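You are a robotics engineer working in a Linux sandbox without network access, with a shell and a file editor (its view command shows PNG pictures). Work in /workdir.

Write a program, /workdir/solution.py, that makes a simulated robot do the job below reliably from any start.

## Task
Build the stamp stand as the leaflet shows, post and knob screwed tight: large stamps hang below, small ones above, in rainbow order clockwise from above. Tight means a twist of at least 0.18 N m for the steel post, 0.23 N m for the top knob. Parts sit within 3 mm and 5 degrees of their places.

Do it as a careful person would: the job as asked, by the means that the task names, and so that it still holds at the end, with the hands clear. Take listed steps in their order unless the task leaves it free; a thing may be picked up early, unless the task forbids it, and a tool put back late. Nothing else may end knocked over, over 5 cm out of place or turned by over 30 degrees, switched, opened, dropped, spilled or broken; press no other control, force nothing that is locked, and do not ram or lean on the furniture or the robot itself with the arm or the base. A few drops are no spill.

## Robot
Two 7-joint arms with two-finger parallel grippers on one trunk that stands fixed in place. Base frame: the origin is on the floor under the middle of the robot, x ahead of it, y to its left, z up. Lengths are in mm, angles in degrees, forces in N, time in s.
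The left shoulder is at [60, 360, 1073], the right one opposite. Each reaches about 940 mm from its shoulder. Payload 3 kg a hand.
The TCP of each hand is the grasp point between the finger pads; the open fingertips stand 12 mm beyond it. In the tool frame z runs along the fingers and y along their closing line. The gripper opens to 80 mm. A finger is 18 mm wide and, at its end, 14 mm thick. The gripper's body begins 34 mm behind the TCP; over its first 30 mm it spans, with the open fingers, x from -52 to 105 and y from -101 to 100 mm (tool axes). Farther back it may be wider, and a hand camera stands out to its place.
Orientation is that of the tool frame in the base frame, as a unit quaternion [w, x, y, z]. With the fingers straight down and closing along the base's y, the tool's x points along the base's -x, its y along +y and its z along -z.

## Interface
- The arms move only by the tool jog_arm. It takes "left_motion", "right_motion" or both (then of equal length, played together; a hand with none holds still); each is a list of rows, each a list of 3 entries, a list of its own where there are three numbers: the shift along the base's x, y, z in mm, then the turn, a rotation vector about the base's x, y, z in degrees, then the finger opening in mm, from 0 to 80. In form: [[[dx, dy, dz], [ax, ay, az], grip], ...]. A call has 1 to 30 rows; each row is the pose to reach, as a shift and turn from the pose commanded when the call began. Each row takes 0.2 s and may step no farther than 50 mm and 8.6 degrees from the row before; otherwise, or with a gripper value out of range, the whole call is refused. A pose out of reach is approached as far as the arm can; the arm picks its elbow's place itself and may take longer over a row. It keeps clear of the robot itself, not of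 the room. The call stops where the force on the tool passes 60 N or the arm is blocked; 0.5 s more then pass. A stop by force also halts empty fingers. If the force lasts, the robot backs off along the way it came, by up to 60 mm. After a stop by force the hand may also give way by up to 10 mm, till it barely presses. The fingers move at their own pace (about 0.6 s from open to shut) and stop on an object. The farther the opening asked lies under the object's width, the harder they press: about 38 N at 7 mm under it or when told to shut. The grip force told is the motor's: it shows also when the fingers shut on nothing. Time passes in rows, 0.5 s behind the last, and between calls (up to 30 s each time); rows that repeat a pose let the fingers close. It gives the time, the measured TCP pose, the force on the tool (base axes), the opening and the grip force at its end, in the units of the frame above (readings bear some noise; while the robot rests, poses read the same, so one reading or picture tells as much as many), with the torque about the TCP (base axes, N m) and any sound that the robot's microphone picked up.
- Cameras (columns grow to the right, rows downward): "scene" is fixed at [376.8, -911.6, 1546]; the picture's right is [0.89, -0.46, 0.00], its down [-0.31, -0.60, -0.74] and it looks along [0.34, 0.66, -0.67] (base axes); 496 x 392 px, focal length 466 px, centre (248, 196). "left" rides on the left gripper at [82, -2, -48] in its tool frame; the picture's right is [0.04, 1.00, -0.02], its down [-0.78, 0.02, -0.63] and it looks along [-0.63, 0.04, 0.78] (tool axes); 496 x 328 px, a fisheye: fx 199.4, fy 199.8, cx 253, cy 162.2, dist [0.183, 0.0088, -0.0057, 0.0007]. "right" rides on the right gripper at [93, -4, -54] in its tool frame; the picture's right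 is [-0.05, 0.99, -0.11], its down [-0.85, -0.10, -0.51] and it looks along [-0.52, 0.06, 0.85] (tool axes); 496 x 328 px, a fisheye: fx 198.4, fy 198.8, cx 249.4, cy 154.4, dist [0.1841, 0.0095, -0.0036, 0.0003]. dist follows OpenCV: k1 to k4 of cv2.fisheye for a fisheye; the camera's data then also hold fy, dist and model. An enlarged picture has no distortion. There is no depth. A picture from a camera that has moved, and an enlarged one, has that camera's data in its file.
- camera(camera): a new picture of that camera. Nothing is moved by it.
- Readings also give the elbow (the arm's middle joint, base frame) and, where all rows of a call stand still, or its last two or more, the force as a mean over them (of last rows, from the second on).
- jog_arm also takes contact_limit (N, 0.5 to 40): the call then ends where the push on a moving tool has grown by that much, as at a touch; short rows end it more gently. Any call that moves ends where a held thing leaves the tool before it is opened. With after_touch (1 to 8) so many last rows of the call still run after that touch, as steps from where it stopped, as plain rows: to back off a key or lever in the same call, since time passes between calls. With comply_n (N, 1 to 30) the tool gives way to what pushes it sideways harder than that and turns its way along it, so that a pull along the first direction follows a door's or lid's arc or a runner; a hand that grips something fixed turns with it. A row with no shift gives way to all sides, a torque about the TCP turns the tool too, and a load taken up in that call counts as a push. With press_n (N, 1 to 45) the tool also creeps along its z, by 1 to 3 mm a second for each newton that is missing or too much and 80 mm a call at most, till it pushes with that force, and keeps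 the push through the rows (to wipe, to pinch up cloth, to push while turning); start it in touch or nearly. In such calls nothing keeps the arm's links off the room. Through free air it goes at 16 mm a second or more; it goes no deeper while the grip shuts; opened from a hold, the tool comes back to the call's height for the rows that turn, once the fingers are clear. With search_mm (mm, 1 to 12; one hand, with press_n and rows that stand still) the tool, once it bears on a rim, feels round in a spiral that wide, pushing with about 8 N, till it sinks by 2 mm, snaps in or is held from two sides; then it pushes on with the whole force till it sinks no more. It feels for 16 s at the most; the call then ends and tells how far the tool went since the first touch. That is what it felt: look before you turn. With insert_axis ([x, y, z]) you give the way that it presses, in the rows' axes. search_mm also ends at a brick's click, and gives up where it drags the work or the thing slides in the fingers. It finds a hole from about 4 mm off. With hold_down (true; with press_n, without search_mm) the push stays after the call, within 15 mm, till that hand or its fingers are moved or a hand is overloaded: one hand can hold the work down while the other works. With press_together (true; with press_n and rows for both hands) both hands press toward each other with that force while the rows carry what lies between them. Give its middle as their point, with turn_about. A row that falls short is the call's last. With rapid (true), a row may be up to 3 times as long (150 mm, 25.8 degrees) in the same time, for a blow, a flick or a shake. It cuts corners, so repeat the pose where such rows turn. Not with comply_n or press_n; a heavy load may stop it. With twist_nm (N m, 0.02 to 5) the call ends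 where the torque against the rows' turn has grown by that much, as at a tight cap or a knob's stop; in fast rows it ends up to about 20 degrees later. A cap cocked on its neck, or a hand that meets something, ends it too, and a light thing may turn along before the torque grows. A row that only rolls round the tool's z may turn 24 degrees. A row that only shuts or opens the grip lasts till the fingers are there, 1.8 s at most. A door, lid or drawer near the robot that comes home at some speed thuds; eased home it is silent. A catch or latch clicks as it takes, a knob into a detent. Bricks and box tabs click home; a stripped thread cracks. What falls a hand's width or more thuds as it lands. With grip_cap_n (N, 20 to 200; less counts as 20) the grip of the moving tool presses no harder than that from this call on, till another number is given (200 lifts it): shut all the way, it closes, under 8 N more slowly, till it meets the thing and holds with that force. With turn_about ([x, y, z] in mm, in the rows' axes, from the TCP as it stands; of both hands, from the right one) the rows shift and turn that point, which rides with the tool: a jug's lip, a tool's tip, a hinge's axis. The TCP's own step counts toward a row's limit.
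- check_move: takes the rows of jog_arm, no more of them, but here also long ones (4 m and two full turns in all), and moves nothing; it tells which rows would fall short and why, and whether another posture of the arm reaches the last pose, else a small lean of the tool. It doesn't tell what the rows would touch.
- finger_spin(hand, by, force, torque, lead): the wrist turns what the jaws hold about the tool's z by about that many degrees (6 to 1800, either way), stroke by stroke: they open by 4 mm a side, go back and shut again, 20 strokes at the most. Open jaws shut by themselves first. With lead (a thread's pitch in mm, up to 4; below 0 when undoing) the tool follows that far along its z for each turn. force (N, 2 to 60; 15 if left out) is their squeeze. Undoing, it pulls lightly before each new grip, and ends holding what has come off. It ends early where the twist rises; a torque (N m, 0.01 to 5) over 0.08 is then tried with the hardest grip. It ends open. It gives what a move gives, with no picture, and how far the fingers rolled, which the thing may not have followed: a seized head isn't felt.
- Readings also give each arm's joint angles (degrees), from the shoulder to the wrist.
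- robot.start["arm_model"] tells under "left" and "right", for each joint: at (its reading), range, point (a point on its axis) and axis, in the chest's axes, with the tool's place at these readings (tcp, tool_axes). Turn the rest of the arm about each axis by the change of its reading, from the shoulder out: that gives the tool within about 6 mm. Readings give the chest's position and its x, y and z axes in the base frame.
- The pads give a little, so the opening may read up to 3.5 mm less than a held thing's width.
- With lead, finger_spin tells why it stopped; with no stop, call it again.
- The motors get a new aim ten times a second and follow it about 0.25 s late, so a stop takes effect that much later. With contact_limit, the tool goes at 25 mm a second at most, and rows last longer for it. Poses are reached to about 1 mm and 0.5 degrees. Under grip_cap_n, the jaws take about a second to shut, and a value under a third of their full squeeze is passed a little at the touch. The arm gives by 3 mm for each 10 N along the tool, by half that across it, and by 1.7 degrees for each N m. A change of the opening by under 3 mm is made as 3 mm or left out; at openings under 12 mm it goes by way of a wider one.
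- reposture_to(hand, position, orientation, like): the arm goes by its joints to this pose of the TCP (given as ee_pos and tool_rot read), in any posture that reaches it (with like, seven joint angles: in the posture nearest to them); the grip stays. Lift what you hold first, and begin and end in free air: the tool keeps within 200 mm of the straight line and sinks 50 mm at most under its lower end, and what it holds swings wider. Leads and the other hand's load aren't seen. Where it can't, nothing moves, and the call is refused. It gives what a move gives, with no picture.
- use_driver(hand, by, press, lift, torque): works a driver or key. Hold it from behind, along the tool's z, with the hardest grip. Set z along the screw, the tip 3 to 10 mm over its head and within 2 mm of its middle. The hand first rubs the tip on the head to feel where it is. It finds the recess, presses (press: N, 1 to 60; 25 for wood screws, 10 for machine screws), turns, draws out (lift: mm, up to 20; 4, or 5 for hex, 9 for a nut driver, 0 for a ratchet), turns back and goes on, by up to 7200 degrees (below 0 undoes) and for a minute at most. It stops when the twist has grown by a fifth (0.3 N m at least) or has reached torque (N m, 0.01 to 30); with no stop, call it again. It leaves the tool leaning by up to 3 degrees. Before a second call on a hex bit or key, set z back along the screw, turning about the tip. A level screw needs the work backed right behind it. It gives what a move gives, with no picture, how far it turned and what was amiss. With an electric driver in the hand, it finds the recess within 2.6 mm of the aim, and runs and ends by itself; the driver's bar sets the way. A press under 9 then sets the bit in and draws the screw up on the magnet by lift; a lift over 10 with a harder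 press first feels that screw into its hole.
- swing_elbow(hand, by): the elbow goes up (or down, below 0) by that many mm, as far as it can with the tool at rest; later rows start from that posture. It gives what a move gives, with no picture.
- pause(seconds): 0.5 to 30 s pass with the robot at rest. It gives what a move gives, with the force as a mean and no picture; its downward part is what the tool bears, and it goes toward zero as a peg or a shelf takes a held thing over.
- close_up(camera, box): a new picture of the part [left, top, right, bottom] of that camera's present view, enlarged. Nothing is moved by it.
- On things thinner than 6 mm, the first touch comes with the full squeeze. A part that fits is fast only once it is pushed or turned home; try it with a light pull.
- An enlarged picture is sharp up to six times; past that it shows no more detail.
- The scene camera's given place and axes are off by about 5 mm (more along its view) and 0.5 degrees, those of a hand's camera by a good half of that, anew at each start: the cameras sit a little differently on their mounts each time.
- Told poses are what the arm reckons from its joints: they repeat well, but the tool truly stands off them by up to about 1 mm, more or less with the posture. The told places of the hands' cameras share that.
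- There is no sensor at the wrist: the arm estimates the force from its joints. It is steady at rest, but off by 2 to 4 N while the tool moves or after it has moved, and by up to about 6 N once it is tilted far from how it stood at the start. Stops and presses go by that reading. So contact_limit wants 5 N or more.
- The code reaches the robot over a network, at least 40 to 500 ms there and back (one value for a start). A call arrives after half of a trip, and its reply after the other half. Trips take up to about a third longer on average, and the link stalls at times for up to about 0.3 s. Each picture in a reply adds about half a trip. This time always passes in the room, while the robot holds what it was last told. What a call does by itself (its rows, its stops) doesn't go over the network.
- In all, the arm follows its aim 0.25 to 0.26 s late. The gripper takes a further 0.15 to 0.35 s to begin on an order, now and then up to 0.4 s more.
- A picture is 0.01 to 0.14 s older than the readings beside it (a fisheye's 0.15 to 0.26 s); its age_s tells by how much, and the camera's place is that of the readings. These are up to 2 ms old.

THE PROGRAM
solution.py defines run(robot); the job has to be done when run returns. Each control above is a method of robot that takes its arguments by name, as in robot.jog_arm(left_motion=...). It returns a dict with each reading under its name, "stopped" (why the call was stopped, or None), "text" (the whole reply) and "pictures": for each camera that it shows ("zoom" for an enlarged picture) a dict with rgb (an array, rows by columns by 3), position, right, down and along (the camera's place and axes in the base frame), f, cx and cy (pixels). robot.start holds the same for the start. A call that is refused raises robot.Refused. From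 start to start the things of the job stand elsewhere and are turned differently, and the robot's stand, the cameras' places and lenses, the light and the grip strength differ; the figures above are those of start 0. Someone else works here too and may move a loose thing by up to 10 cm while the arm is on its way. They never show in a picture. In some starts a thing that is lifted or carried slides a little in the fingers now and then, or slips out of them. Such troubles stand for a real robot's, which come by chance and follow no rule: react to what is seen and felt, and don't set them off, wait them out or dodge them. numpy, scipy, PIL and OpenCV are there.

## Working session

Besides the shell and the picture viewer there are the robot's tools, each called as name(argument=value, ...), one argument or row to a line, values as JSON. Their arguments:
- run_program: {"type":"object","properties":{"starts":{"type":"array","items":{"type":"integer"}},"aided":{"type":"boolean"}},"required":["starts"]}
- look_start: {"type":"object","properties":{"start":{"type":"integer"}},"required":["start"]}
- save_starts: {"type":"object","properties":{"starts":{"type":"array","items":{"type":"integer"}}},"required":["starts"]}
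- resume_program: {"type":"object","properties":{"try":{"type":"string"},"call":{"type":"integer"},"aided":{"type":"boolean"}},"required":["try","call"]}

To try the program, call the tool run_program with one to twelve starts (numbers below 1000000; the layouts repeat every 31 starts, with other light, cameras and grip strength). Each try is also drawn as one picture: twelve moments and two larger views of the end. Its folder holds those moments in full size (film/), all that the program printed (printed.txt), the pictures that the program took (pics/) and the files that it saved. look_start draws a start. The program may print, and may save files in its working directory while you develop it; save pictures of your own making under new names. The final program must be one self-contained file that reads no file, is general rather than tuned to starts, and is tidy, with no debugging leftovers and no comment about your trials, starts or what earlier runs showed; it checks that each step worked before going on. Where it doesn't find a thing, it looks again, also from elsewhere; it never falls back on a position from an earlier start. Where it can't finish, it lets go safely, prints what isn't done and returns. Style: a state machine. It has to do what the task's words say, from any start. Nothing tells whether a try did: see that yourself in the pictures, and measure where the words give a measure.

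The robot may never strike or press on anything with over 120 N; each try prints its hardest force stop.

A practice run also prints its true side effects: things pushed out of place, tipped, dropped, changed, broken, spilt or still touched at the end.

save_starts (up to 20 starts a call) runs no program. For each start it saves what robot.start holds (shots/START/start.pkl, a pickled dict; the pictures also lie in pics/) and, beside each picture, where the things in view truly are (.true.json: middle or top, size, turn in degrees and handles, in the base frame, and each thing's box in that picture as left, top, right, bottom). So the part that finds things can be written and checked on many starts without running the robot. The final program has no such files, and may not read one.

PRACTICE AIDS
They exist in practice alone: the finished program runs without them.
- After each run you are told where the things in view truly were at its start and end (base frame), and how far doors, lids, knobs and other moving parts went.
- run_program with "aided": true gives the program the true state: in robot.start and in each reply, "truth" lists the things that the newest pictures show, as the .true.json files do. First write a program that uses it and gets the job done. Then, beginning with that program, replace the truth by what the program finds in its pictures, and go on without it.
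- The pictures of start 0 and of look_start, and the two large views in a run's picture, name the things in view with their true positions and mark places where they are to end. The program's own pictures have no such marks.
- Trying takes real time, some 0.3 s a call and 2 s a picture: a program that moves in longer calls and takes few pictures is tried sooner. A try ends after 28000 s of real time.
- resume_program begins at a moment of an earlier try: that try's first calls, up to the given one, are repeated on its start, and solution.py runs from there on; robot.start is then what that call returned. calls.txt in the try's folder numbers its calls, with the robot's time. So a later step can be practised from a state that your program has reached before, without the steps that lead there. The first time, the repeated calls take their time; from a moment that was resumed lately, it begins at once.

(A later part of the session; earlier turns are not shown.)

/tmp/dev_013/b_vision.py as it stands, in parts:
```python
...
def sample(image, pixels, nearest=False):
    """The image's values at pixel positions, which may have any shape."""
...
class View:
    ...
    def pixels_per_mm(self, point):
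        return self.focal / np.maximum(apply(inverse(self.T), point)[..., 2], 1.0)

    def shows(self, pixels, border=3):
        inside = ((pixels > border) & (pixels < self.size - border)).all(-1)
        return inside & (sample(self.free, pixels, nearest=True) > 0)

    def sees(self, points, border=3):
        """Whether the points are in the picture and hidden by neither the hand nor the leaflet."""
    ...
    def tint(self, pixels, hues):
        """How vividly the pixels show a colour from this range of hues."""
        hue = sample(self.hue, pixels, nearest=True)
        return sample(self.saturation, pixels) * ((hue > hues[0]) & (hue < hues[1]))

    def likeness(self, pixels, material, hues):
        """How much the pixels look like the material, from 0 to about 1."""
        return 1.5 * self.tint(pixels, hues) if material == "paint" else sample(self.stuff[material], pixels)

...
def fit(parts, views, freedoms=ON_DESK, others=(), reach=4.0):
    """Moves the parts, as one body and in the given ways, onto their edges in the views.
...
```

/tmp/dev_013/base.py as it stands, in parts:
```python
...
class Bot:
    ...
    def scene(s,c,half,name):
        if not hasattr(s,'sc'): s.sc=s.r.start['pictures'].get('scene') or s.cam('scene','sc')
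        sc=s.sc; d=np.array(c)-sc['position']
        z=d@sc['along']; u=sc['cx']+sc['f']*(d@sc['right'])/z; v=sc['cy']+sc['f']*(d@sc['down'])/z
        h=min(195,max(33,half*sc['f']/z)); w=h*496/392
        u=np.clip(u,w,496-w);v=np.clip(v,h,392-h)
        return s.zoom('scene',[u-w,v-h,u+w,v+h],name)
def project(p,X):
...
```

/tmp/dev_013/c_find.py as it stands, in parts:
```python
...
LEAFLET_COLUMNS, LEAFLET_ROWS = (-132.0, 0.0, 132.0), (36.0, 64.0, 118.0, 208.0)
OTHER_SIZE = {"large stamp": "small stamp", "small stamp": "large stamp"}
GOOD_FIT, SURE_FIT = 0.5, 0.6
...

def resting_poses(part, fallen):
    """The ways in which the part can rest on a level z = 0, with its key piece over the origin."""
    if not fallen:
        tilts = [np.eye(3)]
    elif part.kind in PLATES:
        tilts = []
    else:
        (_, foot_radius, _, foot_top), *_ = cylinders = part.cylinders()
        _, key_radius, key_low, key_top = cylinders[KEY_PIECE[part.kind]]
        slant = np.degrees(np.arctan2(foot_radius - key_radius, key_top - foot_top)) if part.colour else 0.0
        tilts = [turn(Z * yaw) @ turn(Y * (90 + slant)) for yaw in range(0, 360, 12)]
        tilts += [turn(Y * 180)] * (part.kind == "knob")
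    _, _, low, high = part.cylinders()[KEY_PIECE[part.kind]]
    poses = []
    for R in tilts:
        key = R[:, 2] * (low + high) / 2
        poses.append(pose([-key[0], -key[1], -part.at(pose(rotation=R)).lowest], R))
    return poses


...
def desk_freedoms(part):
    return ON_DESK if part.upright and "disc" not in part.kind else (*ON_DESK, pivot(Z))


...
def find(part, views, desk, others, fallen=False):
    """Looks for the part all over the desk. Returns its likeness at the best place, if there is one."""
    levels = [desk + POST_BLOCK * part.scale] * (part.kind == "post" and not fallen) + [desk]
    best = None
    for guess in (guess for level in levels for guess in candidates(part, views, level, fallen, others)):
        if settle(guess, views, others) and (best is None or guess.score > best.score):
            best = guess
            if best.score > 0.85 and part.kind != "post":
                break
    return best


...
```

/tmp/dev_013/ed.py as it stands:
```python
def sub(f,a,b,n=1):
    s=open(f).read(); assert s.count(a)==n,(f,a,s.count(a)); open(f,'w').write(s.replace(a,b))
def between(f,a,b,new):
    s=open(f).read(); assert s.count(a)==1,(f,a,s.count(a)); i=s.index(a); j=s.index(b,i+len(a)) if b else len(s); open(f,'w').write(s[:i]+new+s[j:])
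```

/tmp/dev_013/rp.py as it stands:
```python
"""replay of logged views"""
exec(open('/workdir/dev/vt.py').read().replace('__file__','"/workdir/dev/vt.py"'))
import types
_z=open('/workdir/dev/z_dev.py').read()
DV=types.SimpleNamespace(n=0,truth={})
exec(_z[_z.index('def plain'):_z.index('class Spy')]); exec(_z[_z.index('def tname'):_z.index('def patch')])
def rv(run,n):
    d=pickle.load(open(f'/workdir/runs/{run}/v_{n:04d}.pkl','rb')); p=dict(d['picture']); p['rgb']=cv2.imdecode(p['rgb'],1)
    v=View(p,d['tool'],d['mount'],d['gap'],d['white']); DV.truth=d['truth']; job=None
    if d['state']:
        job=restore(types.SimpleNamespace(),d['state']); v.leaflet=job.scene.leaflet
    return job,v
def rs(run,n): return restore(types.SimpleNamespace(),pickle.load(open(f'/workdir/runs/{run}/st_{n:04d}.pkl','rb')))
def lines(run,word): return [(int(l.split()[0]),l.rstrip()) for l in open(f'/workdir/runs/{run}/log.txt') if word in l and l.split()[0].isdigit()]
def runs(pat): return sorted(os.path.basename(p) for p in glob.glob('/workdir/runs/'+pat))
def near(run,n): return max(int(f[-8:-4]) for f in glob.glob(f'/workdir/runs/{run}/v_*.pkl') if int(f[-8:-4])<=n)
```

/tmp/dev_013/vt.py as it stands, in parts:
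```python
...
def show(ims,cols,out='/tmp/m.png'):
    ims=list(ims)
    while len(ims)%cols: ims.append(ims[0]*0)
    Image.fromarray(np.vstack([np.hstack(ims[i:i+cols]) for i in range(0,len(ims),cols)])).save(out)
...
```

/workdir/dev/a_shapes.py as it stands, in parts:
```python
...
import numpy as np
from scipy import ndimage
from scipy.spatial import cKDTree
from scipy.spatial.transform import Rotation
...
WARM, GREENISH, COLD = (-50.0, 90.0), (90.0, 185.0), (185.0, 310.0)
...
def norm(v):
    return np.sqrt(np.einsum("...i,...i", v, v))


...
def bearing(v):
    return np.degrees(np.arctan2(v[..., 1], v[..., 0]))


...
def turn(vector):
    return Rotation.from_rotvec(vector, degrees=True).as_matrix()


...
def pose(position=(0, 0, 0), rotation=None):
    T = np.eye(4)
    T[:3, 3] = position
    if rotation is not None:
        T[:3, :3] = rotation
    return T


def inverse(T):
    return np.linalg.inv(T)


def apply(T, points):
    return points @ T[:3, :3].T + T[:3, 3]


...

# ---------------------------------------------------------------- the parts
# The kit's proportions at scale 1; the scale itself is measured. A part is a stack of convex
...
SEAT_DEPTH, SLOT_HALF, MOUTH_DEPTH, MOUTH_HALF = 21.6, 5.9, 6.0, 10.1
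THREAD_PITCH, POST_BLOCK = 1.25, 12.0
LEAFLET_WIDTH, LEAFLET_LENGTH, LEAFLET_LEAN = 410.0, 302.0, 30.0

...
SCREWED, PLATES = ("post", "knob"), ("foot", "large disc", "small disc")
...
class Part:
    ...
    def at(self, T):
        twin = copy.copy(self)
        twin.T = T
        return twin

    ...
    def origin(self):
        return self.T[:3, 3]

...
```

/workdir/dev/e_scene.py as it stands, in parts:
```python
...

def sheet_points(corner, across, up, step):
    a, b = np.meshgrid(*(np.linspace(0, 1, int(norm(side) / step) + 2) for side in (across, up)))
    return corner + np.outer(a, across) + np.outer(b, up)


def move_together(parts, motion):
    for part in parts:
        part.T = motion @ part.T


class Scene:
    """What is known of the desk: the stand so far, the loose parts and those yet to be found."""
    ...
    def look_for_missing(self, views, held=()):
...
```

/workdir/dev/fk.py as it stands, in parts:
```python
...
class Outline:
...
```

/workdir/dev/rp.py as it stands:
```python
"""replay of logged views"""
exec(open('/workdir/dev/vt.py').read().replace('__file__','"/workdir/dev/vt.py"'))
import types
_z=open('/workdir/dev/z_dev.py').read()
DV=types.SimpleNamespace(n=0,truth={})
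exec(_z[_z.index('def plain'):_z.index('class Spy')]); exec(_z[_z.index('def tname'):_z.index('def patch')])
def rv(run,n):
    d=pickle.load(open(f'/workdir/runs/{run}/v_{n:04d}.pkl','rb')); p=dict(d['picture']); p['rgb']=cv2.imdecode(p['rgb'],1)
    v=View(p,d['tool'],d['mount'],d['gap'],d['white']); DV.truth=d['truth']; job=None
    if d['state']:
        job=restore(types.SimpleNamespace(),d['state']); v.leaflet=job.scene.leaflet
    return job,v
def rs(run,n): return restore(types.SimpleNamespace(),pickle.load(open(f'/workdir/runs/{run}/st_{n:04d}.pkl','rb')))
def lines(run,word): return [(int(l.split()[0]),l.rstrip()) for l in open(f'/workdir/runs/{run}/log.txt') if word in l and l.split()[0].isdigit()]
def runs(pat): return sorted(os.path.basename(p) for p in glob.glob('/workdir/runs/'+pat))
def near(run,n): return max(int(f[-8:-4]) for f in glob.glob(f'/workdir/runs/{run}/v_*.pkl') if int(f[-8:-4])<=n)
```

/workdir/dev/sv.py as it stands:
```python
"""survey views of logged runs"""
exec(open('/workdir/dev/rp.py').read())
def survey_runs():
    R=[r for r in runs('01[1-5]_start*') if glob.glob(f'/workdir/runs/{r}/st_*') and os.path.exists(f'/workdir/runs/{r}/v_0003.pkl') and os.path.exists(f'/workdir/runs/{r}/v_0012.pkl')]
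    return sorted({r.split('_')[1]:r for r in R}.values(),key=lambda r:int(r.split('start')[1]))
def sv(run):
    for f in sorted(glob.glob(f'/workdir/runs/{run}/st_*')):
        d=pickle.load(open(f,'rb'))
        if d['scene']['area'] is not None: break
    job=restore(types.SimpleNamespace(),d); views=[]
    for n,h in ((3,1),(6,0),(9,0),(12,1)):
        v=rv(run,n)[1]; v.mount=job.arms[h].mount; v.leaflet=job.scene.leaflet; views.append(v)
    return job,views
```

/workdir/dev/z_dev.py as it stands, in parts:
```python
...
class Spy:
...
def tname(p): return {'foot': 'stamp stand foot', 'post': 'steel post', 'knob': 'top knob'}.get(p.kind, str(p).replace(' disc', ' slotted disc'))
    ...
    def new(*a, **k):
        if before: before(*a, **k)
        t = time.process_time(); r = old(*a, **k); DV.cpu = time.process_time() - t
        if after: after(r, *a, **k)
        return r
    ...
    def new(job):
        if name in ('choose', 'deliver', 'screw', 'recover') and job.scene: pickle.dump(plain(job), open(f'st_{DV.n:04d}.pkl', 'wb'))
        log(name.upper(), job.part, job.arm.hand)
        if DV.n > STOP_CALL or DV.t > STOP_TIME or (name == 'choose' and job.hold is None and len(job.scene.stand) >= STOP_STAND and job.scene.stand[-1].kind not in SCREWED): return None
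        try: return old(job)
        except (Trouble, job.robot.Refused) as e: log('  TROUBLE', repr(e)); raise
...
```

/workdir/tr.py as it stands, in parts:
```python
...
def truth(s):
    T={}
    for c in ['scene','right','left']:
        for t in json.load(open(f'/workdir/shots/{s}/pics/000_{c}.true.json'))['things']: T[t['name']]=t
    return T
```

View /tmp/m.png

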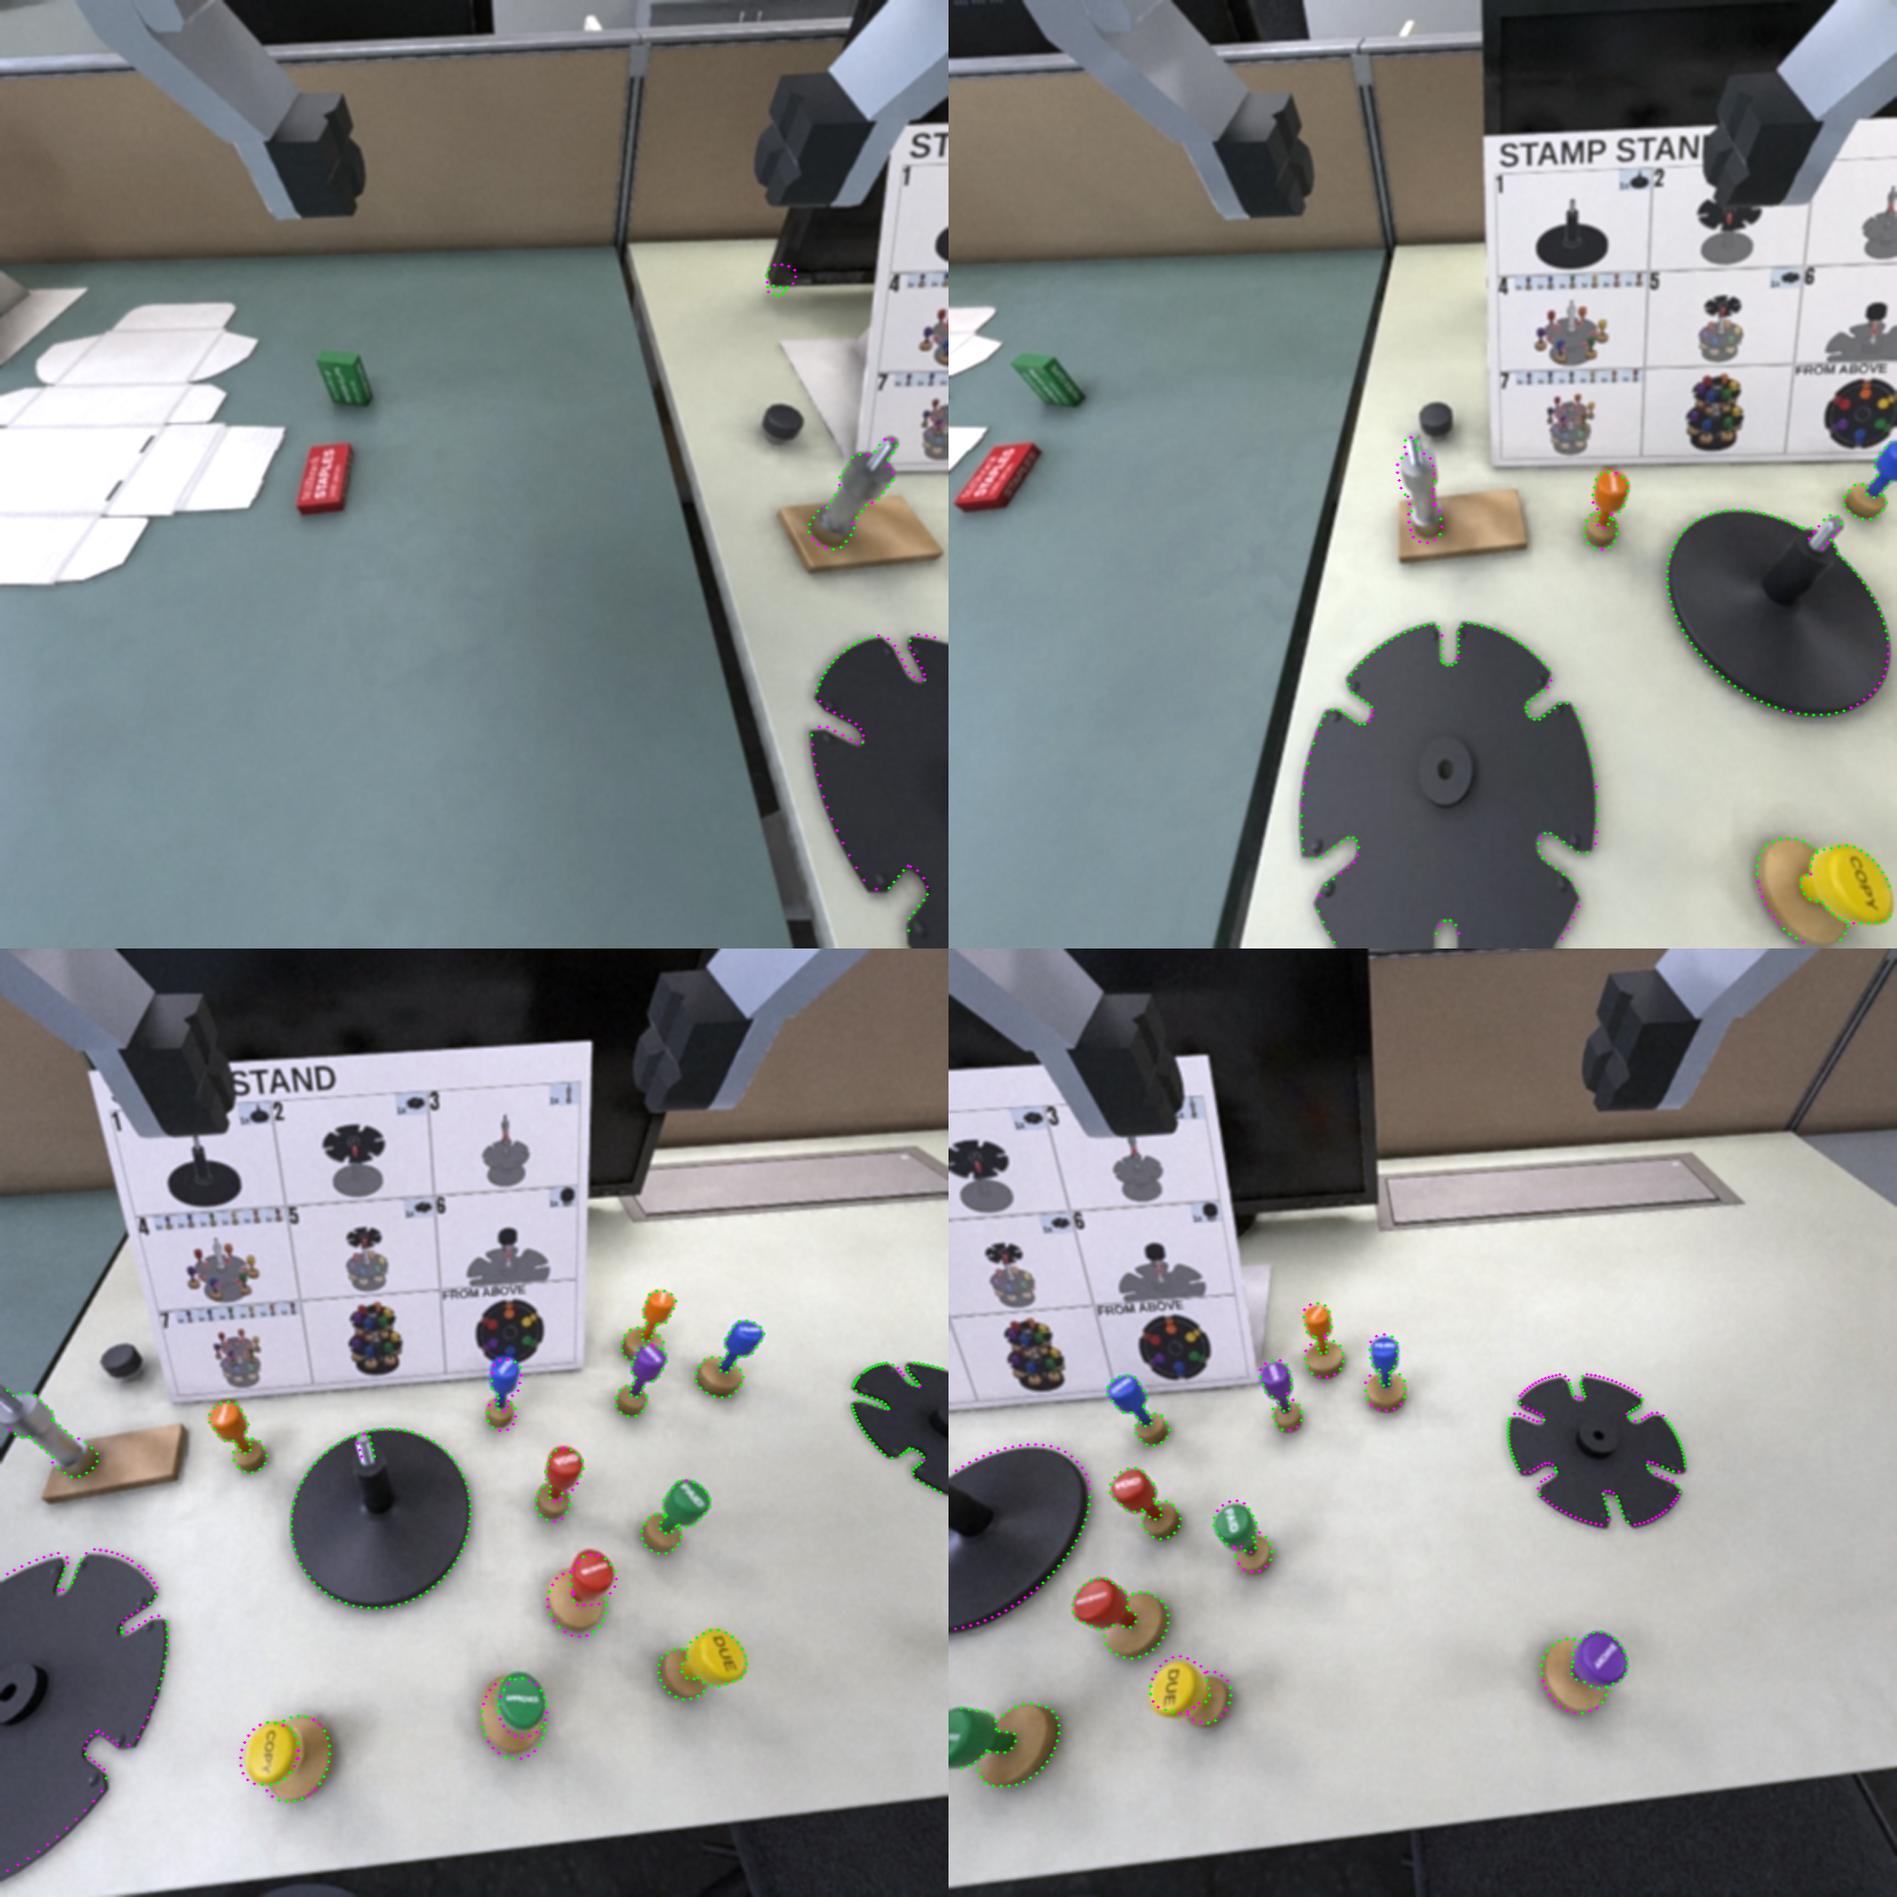

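```bash
cd /workdir/dev && cat > /tmp/q.py <<'EOF'
exec(open('/workdir/dev/sv.py').read())
ims=[]
for run in ('015_start4','015_start0','015_start7','015_start9'):
    job,views=sv(run); L=job.scene.leaflet@pose(rotation=turn(Y*30))
    yy,zz=np.meshgrid(np.arange(240,-240,-0.75),np.arange(340,-20,-0.75))
    P=apply(L,np.stack([0*yy,yy,zz],-1)); v=views[3]
    im=np.clip(sample(v.rgb,v.project(P))*1.4,0,255).astype('uint8')
    for y in (-205,-66,66,205): im[::6,int((240-y)/.75)]=(255,0,0)
    for z in (0,100,200,302): im[int((340-z)/.75),::6]=(255,0,0)
    ims.append(im)
show(ims,2)
EOF
python3 /tmp/q.py
```

```text
(no output)
```

View /tmp/m.png

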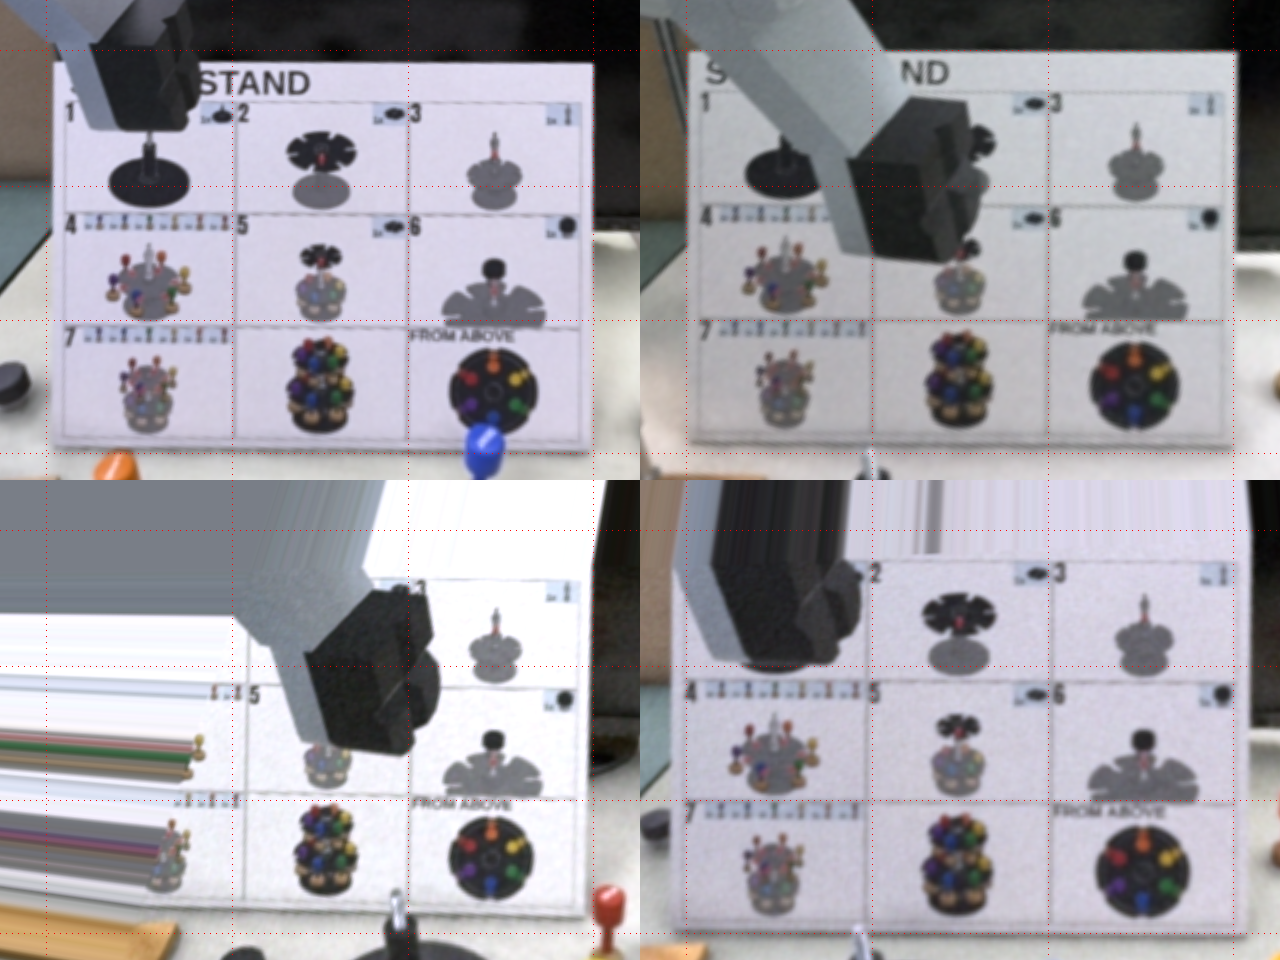

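```bash
cd /workdir/dev && cp -r /workdir/dev /workdir/dev_bak_015 && cat > /tmp/e.py <<'EOF'
exec(open('/workdir/dev/ed.py').read())
sub('a_shapes.py','from scipy import ndimage\n','from scipy import ndimage, optimize\n')
sub('a_shapes.py','THREAD_PITCH, POST_BLOCK = 1.25, 12.0\nLEAFLET_WIDTH, LEAFLET_LENGTH, LEAFLET_LEAN = 410.0, 302.0, 30.0',
 'THREAD_PITCH = 1.25\nBLOCK_LOW, BLOCK_HIGH = np.array([-23.0, -28.0, -12.0]), np.array([77.0, 28.0, 0.0])\nLEAFLET_WIDTH, LEAFLET_LENGTH, LEAFLET_LEAN = 410.0, 297.0, 30.0')
sub('c_find.py','desk + POST_BLOCK * part.scale','desk - BLOCK_LOW[2] * part.scale')
sub('c_find.py','OTHER_SIZE = {','LEAFLET_UPRIGHTS, LEAFLET_RULES = (-196.3, -65.4, 65.4, 196.3), (10.0, 95.7, 181.4, 267.0)\nOTHER_SIZE = {')
sub('c_find.py','def resting_poses(','''def refine_leaflet(leaflet, views):
    """The leaflet's pose, scaled to its size, by the thin lines between its pictures."""
    marks = [(0, y, z) for y in LEAFLET_UPRIGHTS for z in np.linspace(LEAFLET_RULES[0], LEAFLET_RULES[-1], 30)]
    marks += [(0, y, z) for z in LEAFLET_RULES for y in np.linspace(LEAFLET_UPRIGHTS[0], LEAFLET_UPRIGHTS[-1], 30)]
    marks = np.array(marks) @ turn(Y * LEAFLET_LEAN).T
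    lines = [np.minimum(cv2.morphologyEx(view.rgb.mean(2), cv2.MORPH_BLACKHAT, np.ones((5, 5))), 10) for view in views]
    lines = [cv2.GaussianBlur(image, (0, 0), 1.3) - cv2.GaussianBlur(image, (0, 0), 5.0) for image in lines]

    def changed(change):
        return leaflet @ pose([*change[:2], 0], turn(Z * change[2]) * change[3])

    def blankness(change):
        points = apply(changed(change), marks)
        return -sum(sample(image, pixels)[view.shows(pixels)].sum()
                    for view, image in zip(views, lines) for pixels in [view.project(points)])

    bounds = [(-30, 30), (-25, 25), (-6, 6), (0.9, 1.1)]
    return changed(optimize.differential_evolution(blankness, bounds, popsize=25, seed=0, polish=False).x)


def find_block(post, views):
    """The pose of the wooden block that the post comes on, scaled to its size."""
    top = sheet_points(BLOCK_LOW * [1, 1, 0], *np.diag(BLOCK_HIGH - BLOCK_LOW)[:2], 5.0)

    def wood_seen(T):
        points = apply(T, top)
        return sum(view.likeness(view.project(points), "wood", None)[view.sees(points)].sum() for view in views)

    return max((pose(post.origin, turn(Z * yaw) * post.scale) for yaw in range(0, 360, 3)), key=wood_seen)


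def resting_poses(''')
s=open('e_scene.py').read(); i=s.index('def sheet_points'); j=s.index('def move_together'); f=s[i:j]; open('e_scene.py','w').write(s[:i]+s[j:])
sub('a_shapes.py','# ---------------------------------------------------------------- the parts',f+'# ---------------------------------------------------------------- the parts')
EOF
python3 /tmp/e.py; cat > /tmp/q.py <<'EOF'
exec(open('/workdir/dev/sv.py').read())
import time
ims=[];bl=[]
for run in survey_runs():
    job,views=sv(run); t=time.time(); old=job.scene.leaflet; new=refine_leaflet(pose([*old[:2,3],job.scene.desk],old[:3,:3]),views); c=inverse(old)@new
    post=[p for p in job.scene.loose if p.kind=='post'][0]; B=find_block(post,views)
    print(run,c[:3,3],'yaw %.1f s %.3f kit %.3f'%(bearing(c[:3,0]),norm(c[:3,0]),post.scale),'%.1fs'%(time.time()-t),'block',round(bearing(B[:3,0])-bearing(new[:3,0])))
    L=new@pose(rotation=turn(Y*30)); k=1.6
    yy,zz=np.meshgrid(np.arange(240,-240,-k),np.arange(340,-20,-k))
    P=apply(L,np.stack([0*yy,yy,zz],-1)); v=max(views,key=lambda v:v.shows(v.project(P)).sum())
    im=np.clip(sample(v.rgb,v.project(P))*1.4,0,255).astype('uint8')
    for y in (-205,205): im[::3,int((240-y)/k)]=(255,0,0)
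    for z in (0,297): im[int((340-z)/k),::3]=(255,0,0)
    v=max(views,key=lambda v:v.sees(post.origin,60)*v.pixels_per_mm(post.origin))
    xx,yy=np.meshgrid(np.arange(-48,102,.5),np.arange(45,-45,-1.)); b=np.clip(sample(v.rgb,v.project(apply(B,np.stack([xx,yy,0*xx],-1))))*1.4,0,255).astype('uint8')
    for x in (-23,77): b[::3,int((x+48)/.5)]=(255,0,0)
    for y in (-28,28): b[45-y,::3]=(255,0,0)
    ims.append(np.vstack([im,b]))
show(ims,4)
EOF
python3 /tmp/q.py
```

```text
015_start0 [3.33 1.38 0.26] yaw -0.3 s 1.005 kit 0.952 0.8s block -99
015_start1 [5.12 2.94 5.29] yaw -0.3 s 0.960 kit 1.039 0.8s block -80
013_start2 [-4.59  9.74 -4.38] yaw 0.4 s 1.070 kit 1.039 0.7s block -81
013_start3 [ 6.3  -0.4  -0.17] yaw 0.4 s 1.026 kit 1.058 0.8s block -93
015_start4 [-8.58 -1.51 -0.44] yaw -0.6 s 0.973 kit 1.053 0.8s block -89
015_start5 [ 1.69  0.29 -2.76] yaw 0.2 s 1.042 kit 1.044 0.8s block -96
015_start6 [-9.76  0.82  2.75] yaw 1.6 s 1.020 kit 0.998 0.8s block -107
015_start7 [ 4.31 -2.51  4.45] yaw -2.0 s 0.951 kit 0.950 0.7s block -89
015_start8 [ 9.33 -1.58 -5.33] yaw -2.2 s 1.020 kit 1.020 0.8s block -105
015_start9 [-5.65  1.15 -0.79] yaw -1.4 s 1.048 kit 0.953 0.9s block -71
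013_start10 [-3.8  -3.34 -4.88] yaw -0.4 s 0.990 kit 0.969 0.7s block -84
015_start11 [-8.22  9.61  1.05] yaw -4.7 s 0.948 kit 1.002 0.7s block -100
015_start12 [-3.49 -3.46  2.09] yaw 0.6 s 1.079 kit 0.958 1.0s block -113
015_start13 [-10.1   -6.02  -0.13] yaw 0.1 s 1.044 kit 0.924 0.8s block -92
013_start14 [-3.91 -2.41  1.45] yaw -0.3 s 1.032 kit 0.963 0.8s block -89
015_start15 [ 3.24 -1.16 -4.48] yaw -0.3 s 1.057 kit 0.988 0.9s block -112
```

View /tmp/m.png

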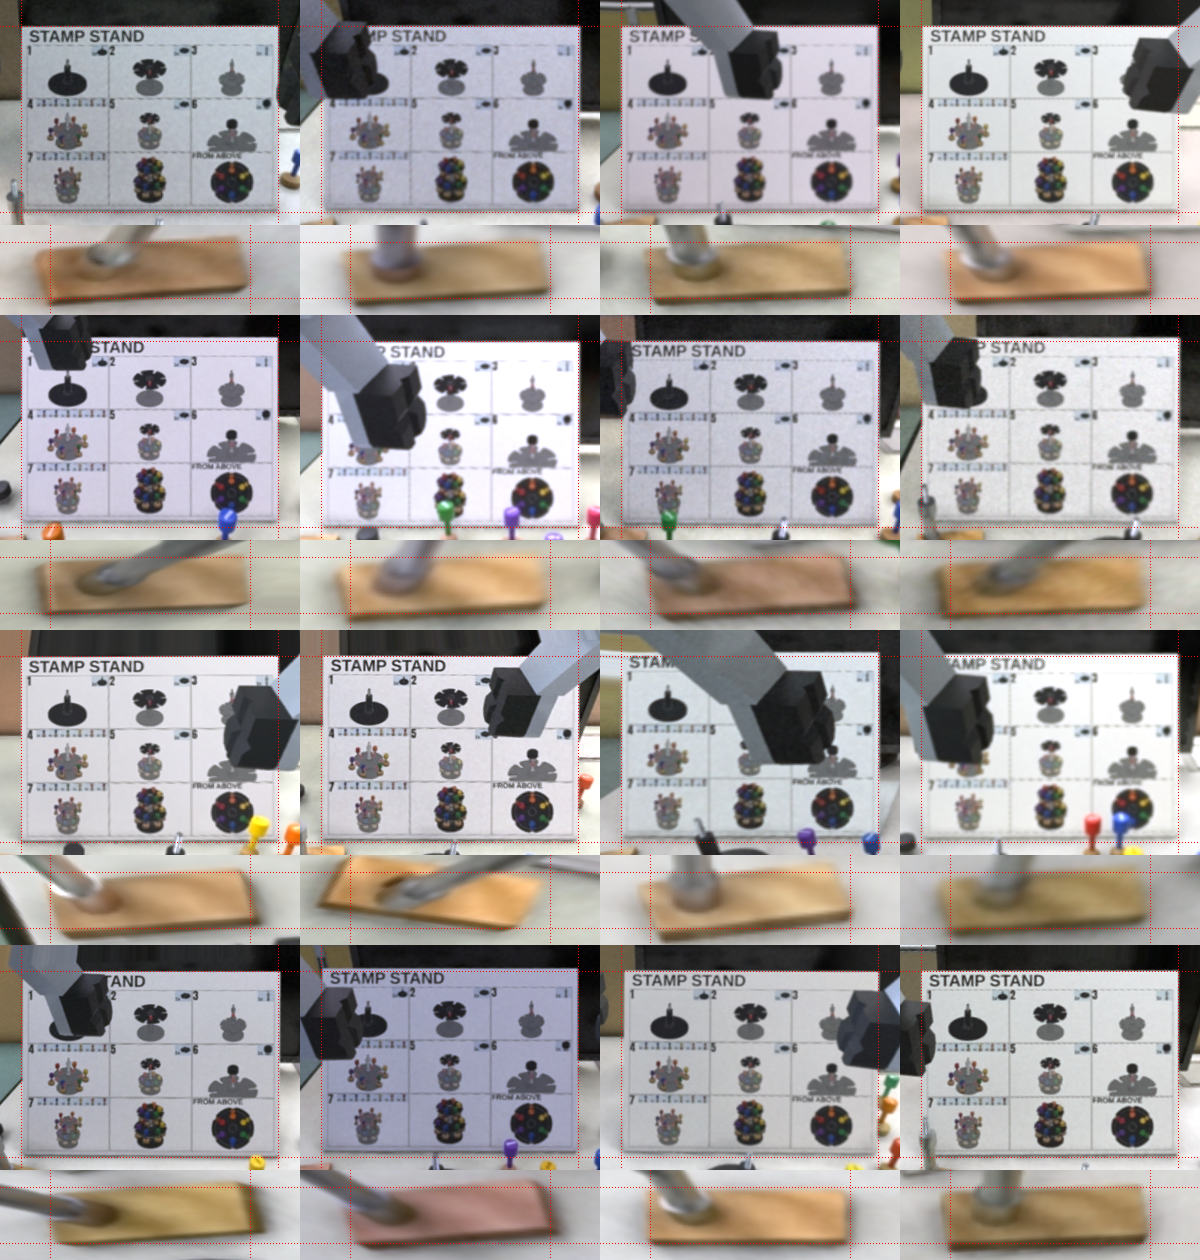

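```bash
cd /workdir/dev && cat > /tmp/e.py <<'EOF'
exec(open('/workdir/dev/ed.py').read())
sub('a_shapes.py','np.array([-23.0, -28.0, -12.0]), np.array([77.0, 28.0, 0.0])','np.array([-28.0, -30.0, -12.0]), np.array([78.0, 30.0, 0.0])')
sub('c_find.py','view.likeness(view.project(points), "wood", None)[view.sees(points)]','view.tint(view.project(points), WARM)[view.sees(points)]')
EOF
python3 /tmp/e.py; cat > bf.py <<'EOF'
exec(open('/workdir/dev/sv.py').read())
import time
R=survey_runs(); R=[r for r in R if len(sys.argv)<2 or r.split('start')[1] in sys.argv[1].split(',')]
for run in R:
    job,views=sv(run); sc=job.scene; truth=dict(DV.truth)
    sc.leaflet=refine_leaflet(pose([*sc.leaflet[:2,3],sc.desk],sc.leaflet[:3,:3]),views)
    new=Scene(sc.desk,sc.foot,[p for p in sc.loose if 'disc' in p.kind],sc.leaflet)
    for p in new.known:
        t=truth[tname(p)]; p.T=pose([*t['centre'][:2],sc.desk],turn(Z*(t['yaw']+30)))
    t0=time.time(); new.look_for_missing(views); print('==',run,'%.0fs'%(time.time()-t0),'missing',[str(p) for p in new.missing])
    for p in new.loose:
        if 'disc' in p.kind: continue
        e=min([norm(p.centre-t['centre']) for n,t in truth.items() if (n.split()[0],n.split()[-1])==(tname(p).split()[0],tname(p).split()[-1])] or [-1])
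        pv=[]
        for v in views:
            q=p.at(p.T); s=fit([q],[v],desk_freedoms(q),new.known,3.0); sh=Outline(p,v,new.known).share
            if sh>0.1: pv.append('(%.2f %.2f)'%(sh,s))
        good=sum(float(x[1:5])>.5 and float(x[6:10])>=.7 for x in pv)
        if e>5 or good<2 or p.kind in SCREWED: print('  ','FALSE' if e>5 else '     ',p,'up' if p.upright else 'lying',p.origin.round(),'e %.0f joint %.2f'%(e,p.score),*pv)
EOF
export OMP_NUM_THREADS=1 OPENBLAS_NUM_THREADS=1; python3 bf.py 0,1,2,3,4,5,6,7 > /tmp/a.txt & python3 bf.py 8,9,10,11,12,13,14,15 > /tmp/b.txt; wait; cat /tmp/a.txt /tmp/b.txt
```

```text
== 015_start0 3s missing []
         post up [682. 143. 764.] e 1 joint 0.87 (1.00 0.97) (1.00 0.74) (1.00 0.97)
         knob up [ 544. -136.  753.] e -1 joint 0.97 (1.00 1.00) (1.00 0.95) (1.00 1.00)
== 015_start1 4s missing []
   FALSE large orange stamp up [ 776. -418.  740.] e 6 joint 0.70 (1.00 1.00) (1.00 1.00) (0.97 1.00)
         post up [659.  61. 753.] e 3 joint 0.74 (1.00 0.97) (1.00 0.85) (1.00 0.85)
         knob up [ 665. -319.  740.] e -1 joint 0.76 (1.00 0.89) (1.00 0.95) (0.61 0.91)
== 013_start2 3s missing []
         post up [645. 174. 769.] e 1 joint 0.91 (1.00 0.95) (1.00 0.76) (0.82 0.97)
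         knob up [636. 245. 756.] e -1 joint 0.92 (1.00 0.96) (1.00 0.90) (0.32 1.00)
== 013_start3 3s missing []
         post up [629. 145. 766.] e 1 joint 0.76 (1.00 0.80) (1.00 0.73)
         knob up [539.   6. 753.] e -1 joint 0.82 (1.00 1.00) (1.00 0.92) (1.00 0.93)
== 015_start4 5s missing []
         large yellow stamp up [ 361. -153.  749.] e 2 joint 0.69 (0.89 0.83) (1.00 0.58)
         large purple stamp up [ 389. -630.  749.] e 1 joint 0.80 (1.00 0.80)
         post up [562.  61. 761.] e 4 joint 0.62 (1.00 0.91) (1.00 0.95) (0.77 0.91)
         knob up [921. -22. 749.] e -1 joint 0.72 (1.00 0.80)
== 015_start5 4s missing []
         post up [743. 170. 772.] e 1 joint 0.90 (1.00 0.91) (1.00 0.88) (1.00 0.97)
         knob up [771.  42. 760.] e -1 joint 0.82 (1.00 0.95) (1.00 0.72) (1.00 0.94) (1.00 0.94)
== 015_start6 6s missing []
   FALSE small red stamp up [ 930. -291.  749.] e 69 joint 0.73 (0.58 0.90) (0.68 1.00) (0.74 0.95) (0.71 0.62)
         post up [736. 206. 761.] e 2 joint 0.86 (1.00 0.91) (1.00 0.91) (1.00 0.86)
         knob up [853. 291. 749.] e -1 joint 0.88 (0.78 1.00) (1.00 1.00) (0.94 0.94)
== 015_start7 3s missing []
         post up [662. 189. 770.] e 1 joint 0.86 (1.00 0.94) (1.00 0.76)
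         knob up [670.  48. 759.] e -1 joint 0.80 (1.00 0.88) (1.00 0.84) (1.00 0.90)
== 015_start8 6s missing []
         post up [738. 186. 761.] e 2 joint 0.80 (1.00 0.97) (1.00 0.91) (1.00 0.84)
         knob up [771.  23. 749.] e -1 joint 0.79 (0.70 0.93) (1.00 0.95) (1.00 0.89) (1.00 0.89)
== 015_start9 5s missing []
         post up [655. 115. 753.] e 3 joint 0.70 (1.00 0.74) (1.00 0.91) (0.71 0.83)
         knob up [822. 167. 742.] e -1 joint 0.86 (1.00 1.00) (1.00 1.00) (0.72 0.86)
== 013_start10 5s missing []
         post up [819. 349. 757.] e 2 joint 0.90 (1.00 0.97) (1.00 1.00) (0.35 0.54)
         knob up [701. 185. 745.] e -1 joint 0.81 (1.00 0.90) (1.00 0.89) (1.00 1.00)
== 015_start11 3s missing []
         post up [759. 188. 771.] e 1 joint 0.85 (0.16 0.00) (1.00 0.76) (1.00 0.97) (1.00 0.94)
         knob up [808.  69. 759.] e -1 joint 0.93 (1.00 1.00) (1.00 0.78) (1.00 0.95) (1.00 1.00)
== 015_start12 4s missing []
         small red stamp up [ 425. -209.  752.] e 1 joint 0.85 (1.00 0.98) (1.00 0.68)
         post up [611.  55. 763.] e 4 joint 0.68 (1.00 0.90) (1.00 0.83) (1.00 0.95)
         knob up [691. 140. 752.] e -1 joint 0.84 (1.00 1.00) (1.00 0.95) (0.50 0.92)
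== 015_start13 6s missing ['large red stamp']
         post up [695.  45. 754.] e 3 joint 0.76 (1.00 0.94) (1.00 0.88) (1.00 0.88)
         knob up [ 572. -315.  743.] e -1 joint 0.60 (1.00 0.53) (1.00 1.00) (1.00 0.60)
== 013_start14 4s missing []
         post up [590. 168. 762.] e 1 joint 0.82 (1.00 0.78) (1.00 0.91)
         knob up [528. -53. 750.] e -1 joint 0.90 (1.00 1.00) (1.00 0.96) (1.00 0.92)
== 015_start15 3s missing []
         post up [748. 178. 763.] e 1 joint 0.94 (1.00 0.97) (1.00 0.97) (0.53 0.90)
         knob up [742. 268. 751.] e -1 joint 1.00 (1.00 1.00) (1.00 1.00)
```

```bash
cd /workdir/dev && for d in ../runs/01[1-5]_start*; do grep -H -B2 'left the tool' $d/log.txt | grep -E ' ! ' | grep 'left the tool' | sed -e 's/.*runs.//;s/.log.txt//;s/  */ /g' | cut -c1-150; done; ./tr '015_start*' | cut -c1-700
```

```text
011_start12: 115 152 ! r 5 [609.8, 56.4, 878.1] F [0.5, 0.6, -1.7] Mz -0.06 gap 6.5 q [ 0 49 46 91 -40 58 23] stopped in row 5 (right hand): the held 
012_start0: 339 618 ! r 5 [695.9, -251.2, 854.8] F [-1.3, 0.0, 2.4] Mz -0.19 gap 0.0 29.8 q [ 15 33 -6 105 4 42 -5] stopped in row 5 (right hand): the
012_start0: 350 635 ! r 5 [695.7, -250.6, 854.9] F [-1.6, 1.7, 1.5] Mz -0.03 gap 0.0 29.8 q [ 15 33 -5 106 4 42 -5] stopped in row 5 (right hand): the
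012_start0: 409 722 ! r 5 [696.3, -252.5, 851.7] F [0.0, -0.1, 3.0] Mz -0.15 gap 0.0 29.6 q [ 13 33 -3 106 3 41 -4] stopped in row 5 (right hand): the
012_start0: 564 954 ! r 5 [696.2, -251.4, 854.6] F [-1.7, 0.2, 0.2] Mz -0.2 gap 0.0 26.3 q [ 10 33 0 105 0 42 -2] stopped in row 5 (right hand): the h
012_start0: 610 1022 ! r 8 ('contact_limit', 6.0) [696.7, -251.7, 834.0] F [-2.0, -0.7, 5.3] Mz 0.01 gap 0.0 26.1 q [ 10 35 0 105 0 40 -2] stopped in 
013_start1: 72 96 ! r 5 [517.2, 55.0, 795.9] F [0.6, -0.2, -1.2] Mz -0.03 gap 20.4 0.1 q [ -2 50 46 108 -51 45 25] stopped in row 5 (right hand): the 
013_start4: 292 417 ! r 14 [647.0, -452.5, 930.1] F [0.8, -1.1, -2.2] Mz 0.21 gap 0.0 42.9 q [ -9 14 0 127 14 26 -37] stopped in row 5 (right hand): t
013_start4: 323 449 ! r 5 [564.8, -420.6, 856.2] F [0.3, 0.6, -0.3] Mz -0.12 gap 0.0 42.2 q [ 1 15 -8 136 4 30 2] stopped in row 5 (right hand): the h
013_start4: 372 501 ! r 5 [575.3, -419.3, 852.0] F [-0.3, -1.3, -0.3] Mz -0.09 gap 0.0 42.4 q [ 1 17 -7 134 4 30 3] stopped in row 5 (right hand): the
013_start4: 405 534 ! r 2 [552.1, -480.6, 855.2] F [2.4, 0.4, -0.9] Mz 0.02 gap 0.0 42.2 q [ -5 15 -9 136 5 29 -5] stopped in row 2 (right hand): the 
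013_start4: 598 745 ! r 5 [576.4, -407.8, 855.0] F [-1.0, 0.3, -2.1] Mz -0.08 gap 0.0 42.3 q [ -2 16 -3 134 1 30 -6] stopped in row 5 (right hand): th
013_start7: 492 634 ! r 18 [636.0, -321.2, 933.2] F [0.1, -1.0, 0.5] Mz 0.1 gap 0.0 38.4 q [-105 -43 104 122 56 51 -33] stopped in row 4 (right hand):
015_start0: 218 413 ! r 15 [761.8, -282.2, 865.5] F [-1.1, 0.5, 2.8] Mz -0.04 gap 0.0 29.6 q [ 24 39 -20 99 26 33 -31] stopped in row 4 (right hand): 
015_start0: 402 737 ! r 5 [632.2, -233.1, 850.0] F [-0.2, 0.4, 0.7] Mz -0.15 gap 0.0 26.7 q [ 63 40 -52 117 45 46 -29] stopped in row 5 (right hand): 
015_start1: 450 787 ! r 20 [676.5, -560.0, 917.4] F [0.1, -0.6, 0.4] Mz -0.05 gap 0.0 37.1 q [-142 -56 110 101 57 67 -32] stopped in row 3 (right hand
015_start12: 297 442 ! r 20 [700.3, -639.0, 934.8] F [0.7, -0.8, 0.4] Mz -0.05 gap 0.0 37.0 q [-20 34 -5 90 3 56 -2] stopped in row 5 (right hand): th
015_start12: 420 697 ! r 5 [519.3, -535.6, 853.9] F [-1.0, 0.9, 0.6] Mz -0.21 gap 0.0 34.5 q [-30 13 9 139 -4 27 2] stopped in row 5 (right hand): the
015_start12: 614 976 ! r 7 [586.5, -387.6, 813.2] F [0.8, -1.8, -0.3] Mz -0.12 gap 0.0 36.9 q [-6 44 1 93 4 86 6] stopped in row 6 (right hand): the h
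015_start15: 75 102 ! l 12 [689.5, 0.9, 898.2] F [0.1, 1.4, -0.3] Mz -0.1 gap 0.0 46.7 q [27 38 4 93 -3 40 3] stopped in row 10 (left hand): the held 
015_start9: 234 421 ! r 5 [497.6, -174.2, 842.3] F [-1.3, 1.7, -0.8] Mz 0.09 gap 0.0 40.2 q [ 59 21 -34 131 13 47 -20] stopped in row 5 (right hand): 
== 015_start0  637 1236 END cpu 45
search_mm: 100 | right arm didnt arrive: held thing left tool: 218 402 | MOVE_STAND Lred: 241 | SET_DOWN Lorange: 292 | things have moved near knob: 366 | SET_DOWN Syellow: 378 | things have moved near Sgreen: 390 | SET_DOWN Sgreen: 415 | 
== 015_start1  606 1012 END cpu 41
search_mm: 101 | ADJUST Lgreen: 170 | MOVE_STAND Lred: 264 | right arm didnt arrive: held thing left tool: 450 | 
== 015_start11  634 1128 END cpu 39
search_mm: 104 | MOVE_STAND Lpurple: 256 | ADJUST Lpurple: 301 | ADJUST Lorange: 327 | ADJUST Lyellow: 341 | MOVE_STAND Sgreen: 565 | ADJUST Sgreen: 606 | 
== 015_start12  687 1072 END cpu 41
right arm didnt arrive: held thing left tool: 297 420 614 | SET_DOWN Sblue: 518 | ADJUST Sblue: 548 | SET_DOWN Spurple: 574 629 | MOVE_STAND Spurple: 582 | ADJUST Sred: 671 | 
== 015_start13  645 1164 END cpu 52
SET_DOWN Spurple: 77 574 | search_mm: 128 | MOVE_STAND Lgreen: 227 | things have moved near Lorange: 275 | ADJUST Lpurple: 329 | ADJUST Lorange: 343 | ADJUST Sblue: 614 | ADJUST Sorange: 628 | 
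== 015_start15  126 148 END cpu 18
left arm didnt arrive: held thing left tool: 75 | SEARCH Ldisc: 78 | Ldisc cant be gripped: 86 88 90 92 94 96 98 100 102 104 106 10 | 
== 015_start4  435 627 END cpu 38
SET_DOWN Sblue: 69 | search_mm: 122 | ADJUST Lblue: 232 | MOVE_STAND Lorange: 286 | ADJUST Lgreen: 338 | ADJUST Sdisc: 378 | knob cant be gripped: 394 396 398 400 402 404 406 408 410 412 | 
== 015_start5  610 974 END cpu 40
SET_DOWN Sgreen: 69 | SET_DOWN knob: 89 | ADJUST Lred: 299 | ADJUST Lgreen: 326 | MOVE_STAND Sred: 555 | 
== 015_start6  390 592 END cpu 44
MOVE_STAND Lred: 202 | MOVE_STAND Lgreen: 262 | things have moved near knob: 346 | knob cant be gripped: 348 350 352 354 356 358 360 362 364 366 | 
== 015_start7  553 696 END cpu 42
fingers met something at knob: 63 71 | SET_DOWN knob: 86 91 96 100 | left arm didnt arrive out of reach: 89 94 98 | SET_DOWN Sorange: 118 | MOVE_STAND Lgreen: 268 309 330 351 372 391 423 443 463 483 | right arm didnt arrive out of reach: 389 | SEARCH post: 415 431 451 471 491 515 531 | things have moved near post: 429 449 469 489 513 529 549 | 
== 015_start8  657 1070 END cpu 43
SET_DOWN knob: 67 | search_mm: 122 | ADJUST Lyellow: 219 | MOVE_STAND Lred: 293 | things have moved near Lred: 322 332 342 | ADJUST Sorange: 528 | MOVE_STAND Sblue: 602 | 
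== 015_start9  578 1069 END cpu 43
search_mm: 80 102 355 | right arm didnt arrive: held thing left tool: 234 | MOVE_STAND Lred: 257 | SEARCH Spurple: 445 | ADJUST Sorange: 562 | 
```

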